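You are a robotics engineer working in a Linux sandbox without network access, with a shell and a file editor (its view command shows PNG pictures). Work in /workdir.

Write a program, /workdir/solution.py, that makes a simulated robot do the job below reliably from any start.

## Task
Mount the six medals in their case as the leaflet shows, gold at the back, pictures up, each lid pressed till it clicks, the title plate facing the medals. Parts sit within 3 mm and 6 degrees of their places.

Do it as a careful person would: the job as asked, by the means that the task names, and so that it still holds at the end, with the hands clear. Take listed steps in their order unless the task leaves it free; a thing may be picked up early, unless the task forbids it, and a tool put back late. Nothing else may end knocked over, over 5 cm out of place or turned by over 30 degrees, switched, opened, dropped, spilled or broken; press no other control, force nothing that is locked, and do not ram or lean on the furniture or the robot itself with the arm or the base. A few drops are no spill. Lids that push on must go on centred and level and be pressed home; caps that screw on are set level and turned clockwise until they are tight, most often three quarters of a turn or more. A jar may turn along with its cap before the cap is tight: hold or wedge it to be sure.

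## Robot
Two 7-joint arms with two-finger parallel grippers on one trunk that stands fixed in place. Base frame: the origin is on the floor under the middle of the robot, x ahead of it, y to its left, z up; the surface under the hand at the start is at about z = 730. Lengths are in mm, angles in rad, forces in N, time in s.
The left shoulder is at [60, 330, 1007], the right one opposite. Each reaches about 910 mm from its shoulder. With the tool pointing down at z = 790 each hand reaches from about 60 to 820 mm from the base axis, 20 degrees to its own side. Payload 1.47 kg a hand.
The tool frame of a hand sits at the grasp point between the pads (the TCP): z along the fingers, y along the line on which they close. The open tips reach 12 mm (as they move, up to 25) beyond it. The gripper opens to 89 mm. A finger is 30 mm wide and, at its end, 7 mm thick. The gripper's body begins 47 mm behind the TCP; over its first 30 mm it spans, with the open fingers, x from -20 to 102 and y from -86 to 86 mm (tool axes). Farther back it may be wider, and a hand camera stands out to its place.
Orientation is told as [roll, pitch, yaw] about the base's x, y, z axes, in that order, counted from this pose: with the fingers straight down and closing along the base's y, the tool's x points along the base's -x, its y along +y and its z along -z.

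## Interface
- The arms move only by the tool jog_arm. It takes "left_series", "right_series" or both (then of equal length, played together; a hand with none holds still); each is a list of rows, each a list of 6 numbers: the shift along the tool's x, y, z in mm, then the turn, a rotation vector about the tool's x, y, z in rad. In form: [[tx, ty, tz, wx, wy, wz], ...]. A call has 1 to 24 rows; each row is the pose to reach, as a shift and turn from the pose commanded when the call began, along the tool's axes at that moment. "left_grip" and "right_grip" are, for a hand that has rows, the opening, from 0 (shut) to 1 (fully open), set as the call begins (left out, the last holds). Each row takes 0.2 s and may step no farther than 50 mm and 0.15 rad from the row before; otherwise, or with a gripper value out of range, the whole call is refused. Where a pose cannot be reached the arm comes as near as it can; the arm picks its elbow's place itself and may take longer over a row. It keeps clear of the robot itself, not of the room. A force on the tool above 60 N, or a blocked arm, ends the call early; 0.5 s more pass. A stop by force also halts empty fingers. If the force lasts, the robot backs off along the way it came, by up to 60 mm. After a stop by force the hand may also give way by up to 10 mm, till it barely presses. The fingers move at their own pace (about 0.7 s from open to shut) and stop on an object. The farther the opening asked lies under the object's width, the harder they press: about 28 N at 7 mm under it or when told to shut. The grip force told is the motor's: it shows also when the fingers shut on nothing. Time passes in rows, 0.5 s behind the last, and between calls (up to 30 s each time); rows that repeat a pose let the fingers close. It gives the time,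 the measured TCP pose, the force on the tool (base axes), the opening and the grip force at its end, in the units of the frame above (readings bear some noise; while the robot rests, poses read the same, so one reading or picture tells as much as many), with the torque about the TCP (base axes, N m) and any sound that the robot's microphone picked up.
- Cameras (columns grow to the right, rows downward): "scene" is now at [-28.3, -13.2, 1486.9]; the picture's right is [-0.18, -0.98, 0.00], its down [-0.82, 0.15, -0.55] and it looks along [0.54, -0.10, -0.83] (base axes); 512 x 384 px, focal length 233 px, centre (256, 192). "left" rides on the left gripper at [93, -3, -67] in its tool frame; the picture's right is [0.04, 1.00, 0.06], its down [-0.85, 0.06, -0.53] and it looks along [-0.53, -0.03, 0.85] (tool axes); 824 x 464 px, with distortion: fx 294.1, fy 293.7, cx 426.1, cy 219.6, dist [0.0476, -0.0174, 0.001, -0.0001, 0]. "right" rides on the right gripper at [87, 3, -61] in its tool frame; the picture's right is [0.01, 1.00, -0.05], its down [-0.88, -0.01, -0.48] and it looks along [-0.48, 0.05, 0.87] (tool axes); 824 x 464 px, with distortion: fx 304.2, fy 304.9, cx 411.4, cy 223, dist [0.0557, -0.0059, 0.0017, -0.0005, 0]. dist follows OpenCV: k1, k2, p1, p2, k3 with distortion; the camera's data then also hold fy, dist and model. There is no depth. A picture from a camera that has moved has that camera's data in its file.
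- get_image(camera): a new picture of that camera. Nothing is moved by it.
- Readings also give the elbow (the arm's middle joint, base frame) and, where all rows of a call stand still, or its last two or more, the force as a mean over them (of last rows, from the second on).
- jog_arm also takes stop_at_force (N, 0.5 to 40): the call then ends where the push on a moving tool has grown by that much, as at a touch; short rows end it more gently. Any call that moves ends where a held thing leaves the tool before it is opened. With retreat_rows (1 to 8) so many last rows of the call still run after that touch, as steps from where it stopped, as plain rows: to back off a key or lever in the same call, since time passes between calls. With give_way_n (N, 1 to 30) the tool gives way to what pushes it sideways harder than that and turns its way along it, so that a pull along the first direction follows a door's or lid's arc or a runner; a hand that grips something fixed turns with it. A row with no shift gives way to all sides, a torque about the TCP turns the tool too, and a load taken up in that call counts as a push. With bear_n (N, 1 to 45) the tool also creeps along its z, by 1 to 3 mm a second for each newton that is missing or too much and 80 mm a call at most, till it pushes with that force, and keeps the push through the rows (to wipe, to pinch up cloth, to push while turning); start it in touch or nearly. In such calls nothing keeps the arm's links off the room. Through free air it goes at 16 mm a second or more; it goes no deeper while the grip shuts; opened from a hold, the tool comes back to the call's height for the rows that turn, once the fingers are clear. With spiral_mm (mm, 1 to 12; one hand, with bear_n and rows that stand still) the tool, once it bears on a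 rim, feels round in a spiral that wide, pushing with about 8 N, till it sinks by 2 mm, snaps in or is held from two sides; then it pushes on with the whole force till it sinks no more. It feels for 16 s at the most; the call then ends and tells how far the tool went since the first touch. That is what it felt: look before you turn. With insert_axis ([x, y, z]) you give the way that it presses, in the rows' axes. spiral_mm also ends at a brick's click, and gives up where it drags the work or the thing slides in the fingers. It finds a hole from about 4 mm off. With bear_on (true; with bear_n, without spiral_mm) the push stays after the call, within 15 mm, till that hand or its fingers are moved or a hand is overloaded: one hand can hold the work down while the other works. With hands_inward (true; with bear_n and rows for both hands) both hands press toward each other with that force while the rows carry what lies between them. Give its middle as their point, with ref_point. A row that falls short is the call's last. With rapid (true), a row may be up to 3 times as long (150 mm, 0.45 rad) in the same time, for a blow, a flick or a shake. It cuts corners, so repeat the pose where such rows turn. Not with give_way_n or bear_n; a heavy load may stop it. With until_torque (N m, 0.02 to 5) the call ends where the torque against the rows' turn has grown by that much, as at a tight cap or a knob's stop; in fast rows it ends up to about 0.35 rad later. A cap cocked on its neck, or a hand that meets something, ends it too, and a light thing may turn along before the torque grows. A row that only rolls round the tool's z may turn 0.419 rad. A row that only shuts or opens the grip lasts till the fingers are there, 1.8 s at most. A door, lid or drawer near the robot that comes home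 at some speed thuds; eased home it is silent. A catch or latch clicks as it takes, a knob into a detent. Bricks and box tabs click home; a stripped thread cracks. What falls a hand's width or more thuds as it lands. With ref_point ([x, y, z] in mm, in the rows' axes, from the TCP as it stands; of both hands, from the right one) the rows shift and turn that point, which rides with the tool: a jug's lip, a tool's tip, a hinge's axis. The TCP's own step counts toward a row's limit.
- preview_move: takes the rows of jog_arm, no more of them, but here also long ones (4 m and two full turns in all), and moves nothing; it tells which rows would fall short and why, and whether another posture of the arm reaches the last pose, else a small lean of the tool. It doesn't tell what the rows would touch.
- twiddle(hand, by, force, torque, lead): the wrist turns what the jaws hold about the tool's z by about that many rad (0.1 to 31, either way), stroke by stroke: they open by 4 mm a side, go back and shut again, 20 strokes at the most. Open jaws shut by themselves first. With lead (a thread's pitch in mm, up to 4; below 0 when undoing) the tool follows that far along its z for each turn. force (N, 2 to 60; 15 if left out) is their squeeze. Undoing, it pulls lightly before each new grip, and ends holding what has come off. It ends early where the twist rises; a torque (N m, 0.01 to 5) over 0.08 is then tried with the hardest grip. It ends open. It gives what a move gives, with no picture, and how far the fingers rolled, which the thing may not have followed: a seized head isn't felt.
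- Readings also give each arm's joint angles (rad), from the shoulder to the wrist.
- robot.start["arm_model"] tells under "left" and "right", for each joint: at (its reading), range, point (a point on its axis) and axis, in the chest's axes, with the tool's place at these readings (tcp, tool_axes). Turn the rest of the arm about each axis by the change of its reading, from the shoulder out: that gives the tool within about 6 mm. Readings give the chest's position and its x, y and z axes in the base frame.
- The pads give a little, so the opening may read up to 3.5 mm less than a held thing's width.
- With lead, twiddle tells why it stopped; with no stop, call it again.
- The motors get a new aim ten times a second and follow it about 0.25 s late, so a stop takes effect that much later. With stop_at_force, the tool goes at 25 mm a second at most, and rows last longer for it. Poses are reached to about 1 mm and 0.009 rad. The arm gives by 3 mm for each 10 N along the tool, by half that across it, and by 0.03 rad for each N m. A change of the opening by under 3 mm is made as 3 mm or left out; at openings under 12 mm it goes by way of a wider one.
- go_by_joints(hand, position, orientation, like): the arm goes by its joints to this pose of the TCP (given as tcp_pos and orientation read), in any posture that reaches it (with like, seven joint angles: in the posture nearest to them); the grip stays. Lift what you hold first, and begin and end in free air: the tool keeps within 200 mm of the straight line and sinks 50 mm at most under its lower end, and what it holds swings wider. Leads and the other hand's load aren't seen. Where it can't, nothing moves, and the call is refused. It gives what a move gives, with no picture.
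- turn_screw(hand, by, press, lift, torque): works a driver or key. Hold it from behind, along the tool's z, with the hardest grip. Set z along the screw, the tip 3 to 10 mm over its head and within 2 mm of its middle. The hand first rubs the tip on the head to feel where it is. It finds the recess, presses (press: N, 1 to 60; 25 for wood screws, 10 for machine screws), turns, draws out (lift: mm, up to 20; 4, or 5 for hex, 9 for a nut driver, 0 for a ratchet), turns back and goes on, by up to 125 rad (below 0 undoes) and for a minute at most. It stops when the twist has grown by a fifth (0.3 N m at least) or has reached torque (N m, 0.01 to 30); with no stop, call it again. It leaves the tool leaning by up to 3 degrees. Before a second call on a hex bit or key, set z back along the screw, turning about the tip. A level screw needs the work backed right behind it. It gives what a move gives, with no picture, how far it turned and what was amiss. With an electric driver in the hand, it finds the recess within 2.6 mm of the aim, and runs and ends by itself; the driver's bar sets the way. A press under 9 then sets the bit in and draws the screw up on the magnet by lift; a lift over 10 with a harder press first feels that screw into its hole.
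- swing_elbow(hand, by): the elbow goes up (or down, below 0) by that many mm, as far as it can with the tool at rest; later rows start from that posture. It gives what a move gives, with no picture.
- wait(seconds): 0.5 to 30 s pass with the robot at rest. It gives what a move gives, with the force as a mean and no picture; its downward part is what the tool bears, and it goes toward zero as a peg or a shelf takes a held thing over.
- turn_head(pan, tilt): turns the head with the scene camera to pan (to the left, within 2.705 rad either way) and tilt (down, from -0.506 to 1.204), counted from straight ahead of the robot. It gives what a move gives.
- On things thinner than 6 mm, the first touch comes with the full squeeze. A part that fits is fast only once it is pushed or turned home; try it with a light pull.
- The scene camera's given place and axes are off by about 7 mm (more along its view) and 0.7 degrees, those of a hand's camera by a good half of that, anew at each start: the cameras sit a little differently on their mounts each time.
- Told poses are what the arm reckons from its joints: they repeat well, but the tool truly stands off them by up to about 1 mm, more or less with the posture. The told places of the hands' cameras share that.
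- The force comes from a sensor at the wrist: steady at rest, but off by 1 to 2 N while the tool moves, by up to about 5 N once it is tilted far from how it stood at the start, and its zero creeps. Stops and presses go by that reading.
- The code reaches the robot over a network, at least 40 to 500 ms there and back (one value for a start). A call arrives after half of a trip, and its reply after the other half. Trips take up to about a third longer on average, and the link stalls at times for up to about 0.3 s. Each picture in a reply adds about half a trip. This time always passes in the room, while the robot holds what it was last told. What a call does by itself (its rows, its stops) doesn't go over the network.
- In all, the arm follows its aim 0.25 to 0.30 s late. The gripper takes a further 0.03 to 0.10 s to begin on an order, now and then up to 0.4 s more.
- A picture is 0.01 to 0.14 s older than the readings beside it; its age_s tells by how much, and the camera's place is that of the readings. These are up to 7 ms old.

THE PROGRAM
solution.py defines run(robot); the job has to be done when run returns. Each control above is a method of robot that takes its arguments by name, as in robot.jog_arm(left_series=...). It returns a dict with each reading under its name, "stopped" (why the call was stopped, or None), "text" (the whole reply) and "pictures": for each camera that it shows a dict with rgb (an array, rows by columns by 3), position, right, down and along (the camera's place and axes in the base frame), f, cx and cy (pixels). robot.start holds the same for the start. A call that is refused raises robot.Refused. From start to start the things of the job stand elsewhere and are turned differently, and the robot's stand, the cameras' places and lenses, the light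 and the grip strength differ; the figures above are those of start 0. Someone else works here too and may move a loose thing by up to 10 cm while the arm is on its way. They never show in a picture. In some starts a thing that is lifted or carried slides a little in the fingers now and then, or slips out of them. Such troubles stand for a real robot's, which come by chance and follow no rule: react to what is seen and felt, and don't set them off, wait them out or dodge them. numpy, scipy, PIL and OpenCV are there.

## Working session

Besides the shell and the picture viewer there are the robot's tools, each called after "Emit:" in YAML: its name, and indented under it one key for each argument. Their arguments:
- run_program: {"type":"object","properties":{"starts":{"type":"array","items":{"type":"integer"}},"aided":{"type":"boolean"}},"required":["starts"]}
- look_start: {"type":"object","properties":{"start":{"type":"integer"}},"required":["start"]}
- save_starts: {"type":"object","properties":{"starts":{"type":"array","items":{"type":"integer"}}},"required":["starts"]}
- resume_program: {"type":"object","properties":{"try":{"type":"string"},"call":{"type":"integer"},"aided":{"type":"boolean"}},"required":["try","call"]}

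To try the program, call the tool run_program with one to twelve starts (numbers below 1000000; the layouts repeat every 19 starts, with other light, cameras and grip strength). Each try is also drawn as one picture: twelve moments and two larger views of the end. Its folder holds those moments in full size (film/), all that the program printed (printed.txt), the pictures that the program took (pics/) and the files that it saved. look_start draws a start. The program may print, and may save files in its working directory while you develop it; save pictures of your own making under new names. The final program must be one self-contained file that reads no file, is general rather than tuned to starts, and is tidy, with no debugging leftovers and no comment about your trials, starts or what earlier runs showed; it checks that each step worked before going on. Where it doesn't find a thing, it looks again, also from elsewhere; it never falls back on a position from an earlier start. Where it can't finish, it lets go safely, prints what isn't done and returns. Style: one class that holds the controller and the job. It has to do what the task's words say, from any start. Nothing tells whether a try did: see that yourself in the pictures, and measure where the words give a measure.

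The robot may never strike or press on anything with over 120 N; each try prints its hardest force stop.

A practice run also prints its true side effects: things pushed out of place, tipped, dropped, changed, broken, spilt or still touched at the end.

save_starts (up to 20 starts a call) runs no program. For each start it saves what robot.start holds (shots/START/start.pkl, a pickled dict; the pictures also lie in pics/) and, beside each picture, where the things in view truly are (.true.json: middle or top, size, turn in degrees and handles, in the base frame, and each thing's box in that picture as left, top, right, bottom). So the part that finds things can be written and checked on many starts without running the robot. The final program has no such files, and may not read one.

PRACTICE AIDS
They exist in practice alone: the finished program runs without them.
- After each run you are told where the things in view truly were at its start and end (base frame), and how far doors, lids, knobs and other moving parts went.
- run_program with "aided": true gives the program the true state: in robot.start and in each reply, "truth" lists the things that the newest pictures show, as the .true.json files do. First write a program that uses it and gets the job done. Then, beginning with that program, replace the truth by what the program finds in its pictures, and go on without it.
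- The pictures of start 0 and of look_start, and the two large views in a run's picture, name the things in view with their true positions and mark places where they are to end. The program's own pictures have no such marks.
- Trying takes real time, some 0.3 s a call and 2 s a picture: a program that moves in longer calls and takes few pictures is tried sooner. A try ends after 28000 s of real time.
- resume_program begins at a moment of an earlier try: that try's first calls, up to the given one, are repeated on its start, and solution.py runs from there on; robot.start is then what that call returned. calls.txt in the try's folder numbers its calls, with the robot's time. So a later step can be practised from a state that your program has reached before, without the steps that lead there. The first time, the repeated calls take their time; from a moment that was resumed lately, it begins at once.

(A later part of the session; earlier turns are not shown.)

```bash
cd /workdir/dev && ls && wc -l p1_vision.py p2_job.py p9_debug.py
```

```text
ba.py
base.py
build.sh
cal_005_start1.pkl
cal_005_start16.pkl
cal_005_start9.pkl
cur.py
dims.py
dr.py
ed.py
faces.pkl
geo.py
ident.pkl
kin.py
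kv.py
lay.py
lg.sh
m.png
m1.png
mont.py
p1_v008.bak
p1_v009.bak
p1_v010.bak
p1_v011.bak
p1_v012.bak
p1_v013.bak
p1_v014.bak
p1_v015.bak
p1_vision.py
p2_job.py
p2_v008.bak
p2_v009.bak
p2_v010.bak
p2_v011.bak
p2_v012.bak
p2_v013.bak
p2_v014.bak
p2_v015.bak
p9_debug.py
pictures.txt
pv.py
st.py
t1.py
t10.py
t11.py
t12.py
t13.py
t14.py
t15.py
t16.py
t17.py
t18.py
t19.py
t2.py
t20.py
t21.pkl
t21.py
t22.py
t23.py
t24.py
t25.py
t26.py
t27.py
t28.py
t29.py
t3.py
t30.py
t31.py
t32.py
t33.py
t34.py
t35.py
t36.py
t37.py
t38.py
t39.py
t4.py
t40.py
t41.py
t42.py
t43.py
t5.py
t6.py
t7.py
t8.py
t9.py
truth.py
x_cal.py
x_drop.py
x_plate.py
x_press.py
zoom.py
  767 p1_vision.py
  927 p2_job.py
   47 p9_debug.py
 1741 total
```

```bash
cd /workdir/dev && cat p2_job.py | sed -n 1,520p
```

```text
# ----------------------------------------------------------------- the job

class MedalMounter:
    """Drives the arms, one at a time, and does the job. A step that fails raises RuntimeError."""

    def __init__(self, robot):
        self.robot = robot
        self.troubles = (RuntimeError, ValueError, IndexError, robot.Refused)
        self.hands = [SimpleNamespace(name=name, side=side, shoulder=SHOULDER * [1, side, 1],
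                                      arm=robot.start["arm_model"][name], mounts=[], error=np.zeros(11),
                                      calibrated=False, case_top=None) for name, side in SIDE.items()]
        self.hand = self.hands[0]  # the hand at work; the other one is parked
        self.read(robot.start)
        self.parked = False
        self.held = None
        self.mishaps = 0
        self.case = None
        self.board = None  # the case's frame as first seen, which is the mat's too
        self.loose = []
        self.obstacles = []  # each x, y, z and radius
        self.stacks = {hole: [] for hole in HOLES}
        self.closed = set()
        self.plate = None
        self.plate_mounted = False

    @property
    def tips(self):
        return tip_height(self.pose, self.opening)

    @property
    def scale(self):
        return self.case[4]

    @property
    def mat(self):
        return self.case[2] - CASE_HEIGHT * self.scale

    # Moving and sensing.

    def read(self, readings):
        """Takes in the working hand's readings. Its true pose stands off the told one by `drift`."""
        hand, name = self.hand, self.hand.name
        told = unwound(hand, np.r_[readings[name + "_tcp_pos"], readings[name + "_orientation"][::-1]])
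        self.readings = readings
        self.twists = joint_twists(hand.arm, readings[name + "_joint angles"])
        self.drift = drift_of(told, hand.error[6:] @ self.twists)
        self.aim = self.pose = told + self.drift
        self.opening = readings[name + "_grip_width"]
        self.force = np.array(readings[name + "_force"])

    def listen(self):
        """Notes when the lid under the hand clicks home, or pops off again."""
        heard = str(self.readings.get("heard"))
        for hole in HOLES:
            if len(self.stacks[hole]) > 1 and apart(hole_centre(self.case, hole), self.pose) < 35:
                if "click" in heard or "snap" in heard:
                    self.closed.add(hole)
                if "pop" in heard:
                    self.closed.discard(hole)

    def jog(self, *goals, step=48.0, rest=2, opening=None, **options):
        """Moves through the poses; tells whether the hand got to the last one."""
        path, name = path_through([self.aim, *goals], step), self.hand.name
        start, *path = np.array(path + path[-1:] * rest) - self.drift
        if opening is not None:
            options[name + "_grip"] = float(np.clip(opening / FULL_OPENING, 0, 1))
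        for first in range(0, len(path), 24):
            axes, poses = axes_of(start), path[first:first + 24]
            options[name + "_series"] = [
                np.r_[(pose - start)[:3] @ axes, Rotation.from_matrix(axes.T @ axes_of(pose)).as_rotvec()].tolist()
                for pose in poses]
            self.read(self.robot.jog_arm(**options))
            self.parked = False
            self.listen()
            if self.readings["stopped"] or "out of reach" in self.readings["text"] or "bear_n" in options:
                return False
            start = poses[-1]
            self.aim = start + self.drift
        return True

    def move(self, *goals, **options):
        if not self.jog(*goals, **options):
            raise RuntimeError(self.readings["stopped"] or "a pose was out of reach")

    def grip(self, opening):
        self.jog(rest=4, opening=opening)

    def holds(self, width):
        squeeze = self.readings[self.hand.name + "_gripper_force"]
        return squeeze > 5 and max(width - 4.5, 1) < self.opening < width + 2

    def push(self, depth, force):
        """Feels straight down by `depth` at most; tells whether it met something."""
        self.jog(lifted(self.aim, -depth), step=1.0, stop_at_force=force)
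        return bool(self.readings["stopped"])

    def land(self, goal, depth, force=3.0):
        """Comes down gently to a pose, and by `depth` beyond it; tells whether it met something."""
        if not self.jog(lifted(goal, 4.0), step=4.0, stop_at_force=5.0):
            return bool(self.readings["stopped"])
        self.aim = shifted(self.aim, (self.pose - self.aim)[:3] / 2)
        self.jog(lifted(goal, 3.0), lifted(goal, -depth), step=1.0, stop_at_force=force)
        return bool(self.readings["stopped"])

    def travel(self, goal, height=50.0, via=(), **options):
        """Goes to a pose, over the points `via`, with the finger tips at least `height` over the mat."""
        goal = unwound(self.hand, goal)
        way = [self.aim, *(np.r_[point[:2], goal[2:]] for point in via), goal]
        way = [lifted(pose, max(self.mat + height - tip_height(pose, 40.0), 0)) for pose in way]
        way = path_through([self.aim, *way, goal], 30.0 if self.held else 44.0)
        self.move(*(drawn_in(self.hand, pose) for pose in way[1:-1]), goal, **options)

    def swing_elbow(self, rise):
        self.read(self.robot.swing_elbow(hand=self.hand.name, by=rise))

    def raise_elbow(self):
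        if self.readings[self.hand.name + "_elbow"][2] < SHOULDER[2] + 70:
            self.swing_elbow(90.0)

    def park(self):
        """Takes the hand out of the other one's way and puts its elbow up."""
        if self.parked:
            return
        hand, across = self.hand, 380.0
        if self.case is not None:
            across = max(across, hand.side * self.case[1] + 320)
            clear = np.r_[min(self.aim[0], self.case[0] - 60), self.aim[1], self.mat + 260, self.aim[3], 0, 0]
            with suppress(RuntimeError):
                self.travel(drawn_in(hand, clear), 90.0, rest=0)
        self.read(self.robot.go_by_joints(hand=hand.name, position=[400.0, hand.side * across, 1040.0],
                                          orientation=[0.0, 0.0, hand.side * 0.6], like=ELBOW_UP))
        self.parked = True
        log("  parked", hand.name, self.readings[hand.name + "_joint angles"])  #dbg

    def use(self, hand):
        if hand is not self.hand:
            self.park()
            self.hand = hand
            self.read(self.readings)
            self.case[2] = hand.case_top or self.case[2]

    def use_nearer_hand(self, point):
        self.use(self.nearer_hand(point))
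        self.raise_elbow()

    def nearer_hand(self, point):
        return min(self.hands, key=lambda hand: apart(point, hand.shoulder) - 40 * (hand is self.hand))

    def look(self):
        """A view from the hand's camera, with the fingers masked. It also tells the pose best."""
        hand = self.hand
        view = make_view(self.robot.get_image(camera=hand.name)["pictures"][hand.name])
        if not hand.calibrated:
            hand.mounts.append(np.r_[[view.eye - self.pose[:3]], view.axes] @ axes_of(self.pose))
        mount = np.mean(hand.mounts, axis=0)
        axes = view.axes.T @ mount[1:]
        self.aim = unwound(hand, np.r_[view.eye - axes @ mount[0], tool_angles(axes)]) + self.drift
        view.pose, view.tips, view.twists = self.aim, tip_height(self.aim, self.opening), self.twists
        fingers = (from_tool(view.pose, solid) for solid in finger_solids(self.opening))
        view = without(corrected(view, hand.error), *fingers)
        keep(self, view)  #dbg
        return view

    def look_from(self, pose, **options):
        pose[3] += self.hand.side * max(WRIST_RANGE[0] - wrist_turn(self.hand, pose), 0)
        self.travel(drawn_in(self.hand, pose), rest=3, **options)
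        return self.look()

    def look_at(self, target, distance, yaw=0.0, pitch=0.0, opening=FULL_OPENING):
        """Points the camera at the target from that far, turned inward by `yaw`, and looks."""
        mount = np.mean(self.hand.mounts, axis=0)
        pose = pose_for(target, mount[0] + distance * mount[3], self.hand.side * yaw, pitch)
        return self.look_from(pose, opening=opening)

    # Finding the case and the parts.

    def spot_case(self):
        """Takes the hands aside and finds the case roughly with the head's camera."""
        for hand in self.hands:
            self.hand, self.parked = hand, False
            self.read(self.readings)
            self.look()
            self.park()
        for pan, tilt in ((0.0, 0.95), (0.5, 0.95), (-0.5, 0.95), (0.0, 0.7)):
            self.robot.turn_head(pan=pan, tilt=tilt)
            view = make_view(self.robot.get_image(camera="scene")["pictures"]["scene"])
            self.case = search_case(view, [600.0, 0.0, 760.0], (350, 500), [0.95, 1.0, 1.05])
            if self.case is not None:
                self.board = self.case.copy()
                return True
        raise RuntimeError("the case was not found")

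    def calibrate(self, hand):
        """Measures the errors of an arm and its camera, the set's scale and the heights, on the case."""
        self.use(hand)
        change = 0.12 * (self.mishaps % 3)
        view = self.look_at(self.case[:3], 320.0, 2 * change, opening=70.0)
        rough = search_case(view, self.case[:3], (240, 280), np.arange(0.85, 1.16, 0.05))
        if rough is None:
            raise RuntimeError("the hand's camera did not find the case")
        case = np.r_[view.eye + (rough[:3] - view.eye) / rough[4], rough[3], 1.0, 0.0, 0.0]
        views, sightings = [], []

        def sighted(view, touching=False):
            found = fit_case(view, case, [15, 15, 15, 0.05, 0, 0.02, 0.02], reaches=(24, 16, 8, 4))
            log("  sighting", found.values, found.score)  #dbg
            if found.score > 0.6:
                views.append(view)
                sightings.append(found.values)
            elif not touching:
                raise RuntimeError("the case was not where it had been")
            return hand_eye(views, sightings, view if touching else None)

        case = sighted(view)[1]
        for rise, x, y, distance, yaw, pitch in CALIBRATION_VIEWS:
            if rise:
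                self.swing_elbow(rise)
            target = case[:3] + [x, hand.side * y, 0.0]
            case = sighted(self.look_at(target, distance, yaw * (1 - change), pitch + change / 2, opening=70.0))[1]
        poses = [pose_for(on_case(case, x, HOLE_Y[1] + hand.side * 76.0), hold_point(70.0, 0.0, 0.0), case[3])
                 for x in (-12.0, -40.0, -70.0)]
        pose = drawn_in(hand, min(poses, key=lambda pose: max(overreach(hand, pose), 0)))
        self.travel(lifted(pose, 14.0))
        if not self.push(28.0, 3.0):
            raise RuntimeError("the fingers did not find the case's top")
        view = self.look()
        self.move(drawn_in(hand, lifted(self.aim, 40.0)), rest=0)
        error, case, misfit = sighted(view, touching=True)
        log("calibrated", hand.name, error[:6], error[6:] * 1000, case, misfit, "head", self.board[:4] - case[:4])  #dbg
        if misfit > 0.6:
            raise RuntimeError("the views of the case do not agree")
        hand.error, hand.calibrated, hand.case_top, self.case = error, True, case[2], case
        self.read(self.readings)
        if apart(self.case, self.board) < 45:
            self.board = self.case.copy()
        return True

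    def find_case(self):
        view = self.look_at(self.case[:3], 280.0, 0.4 * (self.mishaps % 3))
        rough = search_case(view, self.case[:3], (240, 280), [self.scale])
        self.measure_case(view, self.case if rough is None else rough)

    def measure_case(self, view, start):
        filled = [hole for hole in HOLES if self.stacks[hole]]
        found = fit_case(view, start, [5, 5, 0.5, 0.03, 0, 0.002, 0.002], filled, (12, 8, 4))
        log("  case", found.values - self.case, found.score)  #dbg
        if found.score < 0.55:
            raise RuntimeError("the case was no longer where it had been")
        self.case[:4] = found.values[:4]
        self.hand.case_top = self.case[2]

    def on_mat(self, x, y, height=0.0):
        return np.r_[on_case(self.board, x, y)[:2], self.mat + height * self.scale]

    def beside_case(self, points):
        return outside(self.case, -CASE_HALF, CASE_HALF, points)

    def beyond_mat(self, points):
        return outside(self.board, *MAT_OUTLINE, points)

    def grounds_at(self, point, margin=0.0):
        """The heights of those of the case, the mat and the table that lie open near a point."""
        case, mat = self.beside_case(point), self.beyond_mat(point)
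        grounds = {self.case[2]: case, self.mat: max(mat, -case), self.mat - MAT_THICKNESS * self.scale: -mat}
        return [height for height, distance in grounds.items() if distance <= margin]

    def discs_in(self, view, near, half):
        """The round things that a view shows on the case, on the mat and next to it."""
        return [disc for ground in self.grounds_at(near, max(half))
                for disc in find_discs(view, np.r_[near[:2], ground + 7.5], half, self.scale)
                if ground in self.grounds_at(disc.centre, 6.0) and self.beyond_mat(disc.centre) < 120]

    def note(self, discs):
        """Adds those of the round things to the loose parts that are neither known nor mounted."""
        for disc in sorted(discs, key=lambda d: -d.score * unit(d.view.eye - d.centre)[2]):
            if any(apart(part.centre, disc.centre) < 18 for part in self.loose):
                continue
            part = identify([disc.view], disc, self.scale)
            log(" disc", disc.centre, disc.radius, disc.score, part and (part.kind, part.size, part.score), self.beside_case(disc.centre))  #dbg
            if not part or self.is_of_case(part):
                continue
            unlikely = ((self.beyond_mat(disc.centre) > 25 and disc.score < 0.85)
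                        or (self.beside_case(disc.centre) < 0 and part.kind == "lid"))
            if part.score > (0.76 if unlikely else 0.55):
                part.tried, part.inspected = [], False
                self.loose.append(part)

    def hole_under(self, part):
        return next((hole for hole in HOLES if apart(hole_centre(self.case, hole), part.centre) < 7), None)

    def is_of_case(self, part):
        """Tells whether what looks like a part is a hole, or what is mounted in one."""
        hole = self.hole_under(part)
        return bool(hole) and len(self.stacks[hole]) != PARTS_BELOW[part.kind]

    def survey(self, hand):
        """Lists the loose parts on this hand's side anew, from other places after each mishap."""
        self.use(hand)
        shift, discs = (0.0, 50.0, -50.0, 25.0, -25.0)[self.mishaps % 5], []
        for x, y in ((-130, 110), (-110, 320), (50, 320), (60, 150)):
            target = self.on_mat(x + shift / 2, hand.side * (y + shift), 8.0)
            discs += self.discs_in(self.look_at(target, 300.0, abs(shift) / 80, 0.15 * (x < 0)), target, (170, 190))
        self.loose = [part for part in self.loose if hand.side * (part.centre[1] - self.case[1]) < 0]
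        self.note(discs)
        return True

    def note_obstacles(self):
        self.obstacles = [(*self.on_mat(x, y), 9.0) for x, y in PEDESTALS + RAILS]
        with suppress(RuntimeError):
            self.find_plate()
            self.obstacles += [(*self.plate[:3] + part_axes(self.plate)[:, 1] * along, 7.0) for along in range(-48, 49, 6)]
        return True

    def inspect(self, part):
        """Looks closely at a part from two places, and notes what it is and how it lies."""
        self.use_nearer_hand(part.centre)
        hand, views = self.hand, []
        inward = np.array([10.0, 55.0 * np.sign(self.case[1] - part.centre[1]), 0.0])
        care = {"stop_at_force": 6.0} if self.beyond_mat(part.centre) > 25 else {}
        for point, height in ((part.centre + inward, 90.0), (part.centre, 50.0)):
            yaw = max(hand.side * bearing(hand, point) + WRIST_RANGE[0] + 0.05, 0.35 * (self.mishaps % 3))
            pose = leaning(hand, np.r_[point[:2], self.mat + height], 60.0, hand.side * yaw)
            views.insert(0, self.look_from(pose, opening=75.0, **care))
        discs = self.discs_in(views[0], part.centre, (70, 70))
        found = identify(views, next((disc for disc in discs if apart(disc.centre, part.centre) < 25), part), self.scale)
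        part.inspected = True
        log("inspect", part.kind, part.size, part.centre, "->", found)  #dbg
        if not found or found.score < 0.55 or self.is_of_case(found):
            part.kind = None
            raise RuntimeError("a part was not where it had been seen")
        vars(part).update(vars(found))
        self.forget(part)
        self.loose.append(part)

    def forget(self, part):
        self.loose = [other for other in self.loose if apart(other.centre, part.centre) > 18]

    # Planning a grip.

    def support_of(self, part):
        """The height of the ground beside a level part and of the part over it; None if it lies askew."""
        options = [(ground, 0.0) for ground in self.grounds_at(part.centre, 4.0)]
        if part.kind in METALS:
            options.append((self.mat, PEDESTAL_HEIGHT * self.scale))
        underside = part.centre[2] - HEIGHT[part.kind] * self.scale / 2
        level = np.linalg.norm(part.slant) < 0.12
        return next((option for option in options if level and abs(sum(option) - underside) < 3.5), None)

    def gap(self, points, part):
        """How near each point comes to the obstacles and to the other parts."""
        things = [(*other.centre, other.radius) for other in self.loose if other.kind and other is not part]
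        things += self.obstacles
        if self.beside_case(part.centre) < 0:
            things += [(*hole_centre(self.case, hole), HOLE_RADIUS[hole[1]] - 4) for hole in HOLES if self.stacks[hole]]
        things = np.array(things)
        return (apart(points[..., None, :], things) - things[:, 3]).min(-1)

    def finger_room(self, part, pose):
        """How much room the open fingers have beside a part."""
        outline = from_tool(pose, np.array([
            (x, side * (part.radius + y), tip_length(2 * part.radius)) for side in (1, -1)
            for x, y in ((-16, 5), (0, 5), (16, 5), (-16, 13), (16, 13), (-10, 20), (0, 20), (10, 20))]))
        rooms = [self.gap(outline, part)]
        if self.beside_case(part.centre) > 0:
            rooms.append(self.beside_case(outline) - 2)
        if part.centre[2] < self.mat - 1:
            rooms.append(self.beyond_mat(outline) - 2)
        return np.min(rooms)

    def overhang(self, pose):
        """How far the gripper's body stands out behind or beside the mat, or hangs too low."""
        body = from_tool(pose, np.array([(0, 75, -60), (0, -75, -60), (115, 20, -55), (115, -20, -55), (-40, 0, -150)]))
        beyond = outside(self.board, *(MAT_OUTLINE + [[-300, -40], [15, 40]]), body).max()
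        return max(beyond, 3 * (self.mat + 38 - body[:, 2].min()), 0)

    def grips(self, hand, part, pitch, offset):
        """Lists the poses for taking a part that is to lie level when the hand leans by `pitch`."""
        normal = UP if self.support_of(part) else turned([*part.slant, 0.0])[:, 2]
        underside = part.centre - normal * HEIGHT[part.kind] * self.scale / 2
        for turn in np.arange(WRIST_RANGE[0] + 0.03, WRIST_RANGE[1], 0.08):
            yaw = bearing(hand, part.centre) + hand.side * turn
            ahead, across, up = normal @ about_z(yaw)
            pose = pose_for(underside, offset, yaw, pitch + np.arctan2(ahead, up))
            if abs(across) < 0.1 and pose[4] > -0.5 and reaches(hand, pose):
                risk = (max(6 - self.finger_room(part, pose), 0) ** 2 / 8 + (self.overhang(pose) / 25) ** 2
                        + 20 * abs(across) + sum(2 * np.cos(yaw - tried) ** 8 for tried in part.tried))
                yield SimpleNamespace(hand=hand, pose=pose, offset=offset, pitch=pitch, risk=risk,
                                      cost=risk + 8 * (pitch ** 2 + pose[4] ** 2) + 4 * abs(pitch))

    def plans(self, part, target, pitches, protrusion, yaw_range):
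        """Lists the ways for one hand to bring a part's underside to the target, a medal upright."""
        yaws = self.case[3] + np.array([0, 0.15, -0.15, 0.3, -0.3, 0.5, -0.5, 0.7, -0.7])
        for hand, pitch in product(self.hands, pitches):
            offset = hold_point(2 * part.radius, pitch, protrusion)

            def can_put(yaw):
                return (abs(wrapped(yaw - self.case[3])) <= yaw_range
                        and reaches(hand, unwound(hand, pose_for(target, offset, yaw, pitch))))

            free_yaw = next(filter(can_put, yaws), None)
            for plan in self.grips(hand, part, pitch, offset) if free_yaw is not None else ():
                plan.yaw = wrapped(plan.pose[3] + self.case[3] - part.turn) if part.kind in METALS else free_yaw
                if can_put(plan.yaw):
                    plan.end = pose_for(target, offset, plan.yaw, pitch)
                    plan.cost += (0.3 * abs(plan.pose[3] - plan.yaw) + abs(plan.yaw - self.case[3])
                                  + 0.5 * (hand is not self.hand) + max(-hand.side * part.centre[1], 0) / 100)
                    yield plan

    def plan_to_hole(self, part):
        support = self.support_of(part)
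        if not support:
            return None
        most = {"capsule": 0.17, "lid": 0.33}.get(part.kind, 0.33 if support[1] else 0.01)
        plans = [SimpleNamespace(**vars(plan), hole=hole) for hole in self.holes_for(part)
                 for plan in self.plans(part, self.mouth(part.kind, hole), -np.arange(0, most, 0.08),
                                        PROTRUSION[part.kind], 0.71)]
        return min(plans, key=lambda plan: plan.cost, default=None)

    def plan_to_mat(self, part, spots):
        """Plans to set a part down on a spot from which a hand can take it on to its hole."""
        takers = [hand for hand, hole in product(self.hands, self.holes_for(part))
                  if leaning(hand, hole_centre(self.case, hole, 10.0), 40.0, self.case[3])[4] > -0.13] or self.hands

        def cost(spot):
            reach = min(overreach(hand, np.r_[spot + 25 * UP, 0, 0, 0]) for hand in takers)
            return apart(spot, part.centre) + apart(spot, self.on_mat(-80.0, 0.0)) + 20 * max(reach + 10, 0)

        for spot in sorted(spots, key=cost)[::len(spots) // 20 + 1][:8]:
            plans = self.plans(part, spot, np.arange(-6, 6) * 0.08, min(PROTRUSION[part.kind], -1.0), np.pi)
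            plan = min(plans, key=lambda plan: plan.cost, default=None)
            if plan:
                return SimpleNamespace(**vars(plan), hole=None)
        return None

    def free_spots(self, part):
        """Places to set a part down on: for a medal the empty pedestals, else bare mat."""
        if part.kind in METALS:
            others = [other for other in self.loose if other.kind and other is not part]
            tops = [self.on_mat(x, y, PEDESTAL_HEIGHT) for x, y in PEDESTALS]
            return [top for top in tops if self.beside_case(top) > part.radius + 20
                    and all(apart(top, other.centre) > part.radius + other.radius + 16 for other in others)]
        ground = self.on_mat(-50.0, self.hand.side * 200.0)
        spots = bare_spots(self.look_at(ground, 330.0, 0.0, 0.15), ground, (200, 300), part.radius + 8)
        room = np.minimum(self.gap(spots, part), self.beside_case(spots))
        return spots[room > min(part.radius + 24, room.max() - 4)]

    def plan(self, part):
        """Plans to take a part to its hole or, if it lies askew, crowded or too far, to a better place."""
        direct = self.plan_to_hole(part)
        if direct and direct.risk < 3:
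            return direct
        staged = self.plan_to_mat(part, self.free_spots(part))
        if not (direct or staged):
            part.tried.append(0.0)
            raise RuntimeError("no way was found to take a part")
        return direct if not staged or (direct and direct.risk < staged.risk + 2) else staged

    # Taking and placing round parts.

    def pick(self, part, plan):
        self.use(plan.hand)
        width, height = 2 * part.radius, HEIGHT[part.kind] * self.scale
        opening = width + np.clip(10 + self.finger_room(part, plan.pose), 5, 12)
        self.travel(lifted(plan.pose, 40.0), opening=opening, rest=1)
        self.move(lifted(plan.pose, 20.0), stop_at_force=6.0)
        found = fit_part([self.look()], part.kind, part.size, self.scale, [*part.centre, *part.slant],
                         [3, 3, 0.3, 0.02, 0.02])
        shift = found.values[:3] - part.centre
        log("pick", self.hand.name, plan.pose, "pitch", plan.pitch, "yaw", plan.yaw, "cost", plan.cost, plan.risk, plan.hole or plan.end[:3], "shift", shift, found.score)  #dbg
        part.tried.append(plan.pose[3])
        if found.score < 0.45 or np.linalg.norm(shift) > 4:
            raise RuntimeError("a part was no longer where it had been")
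        goal, centre, support = shifted(plan.pose, shift), found.values[:3], self.support_of(part)
        if support:
            ground = centre[2] - height / 2 - support[1]
            self.land(lifted(goal, ground - tip_height(goal, opening)), 4.5)
            log("  felt", self.tips - support[0], support[1], self.tips - ground, self.readings[self.hand.name + "_elbow"][2], self.readings[self.hand.name + "_joint angles"])  #dbg
            error = self.tips - ground if self.tips > ground - 2.8 else 0.0
            if error > 2.5:
                raise RuntimeError("the fingers did not come down beside a part")
            goal, centre, ground = lifted(goal, error), centre + error * UP, ground + error
        else:
            ground = self.tips if self.land(goal, 0.5) else self.tips - 10
        goal = lifted(goal, max(ground - 0.6 - tip_height(goal, width), 0))
        self.move(goal)
        self.grip(width - 9)
        log("  gripped", self.opening - width, self.readings[self.hand.name + "_gripper_force"], self.force, (self.pose - goal)[:3])  #dbg
        if not self.holds(width):
            raise RuntimeError("the fingers did not get hold of a part")
        self.forget(part)
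        self.held = SimpleNamespace(part=part, width=width, height=height, refuge=goal,
                                    centre=(centre - goal[:3]) @ axes_of(goal), up=UP @ tool_axes(0.0, plan.pitch))
        self.move(lifted(goal, 14.0), np.r_[lifted(goal, 28.0)[:4], plan.pitch, 0.0], step=7.0, rest=0)

    def let_go(self):
        self.grip(max(self.opening + 7, 14))
        self.held = None
        self.jog(lifted(self.aim, 25.0), step=8.0)

    def set_down(self, pose):
        """Takes what the hand holds to that pose if it can, lowers it till it rests, and lets go.

        What has slid in the fingers lands early; it is left to settle, taken anew and set down again.
        """
        held = self.held
        with suppress(RuntimeError):
            self.travel(lifted(pose, 30.0), 49.0 + held.height / 2, rest=0)
            self.move(lifted(pose, 22.0), rest=1)
        if self.holds(held.width):
            self.land(lifted(self.aim, pose[2] - self.aim[2]), 15.0)
            log("  set down", self.pose - pose)  #dbg
            if self.pose[2] > pose[2] + 1.5:
                self.grip(held.width + 8)
                self.push(self.pose[2] - pose[2], 3.0)
                self.grip(held.width - 9)
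                self.move(lifted(self.aim, 6.0))
                self.land(lifted(self.aim, -6.0), 6.0)
        self.let_go()
```

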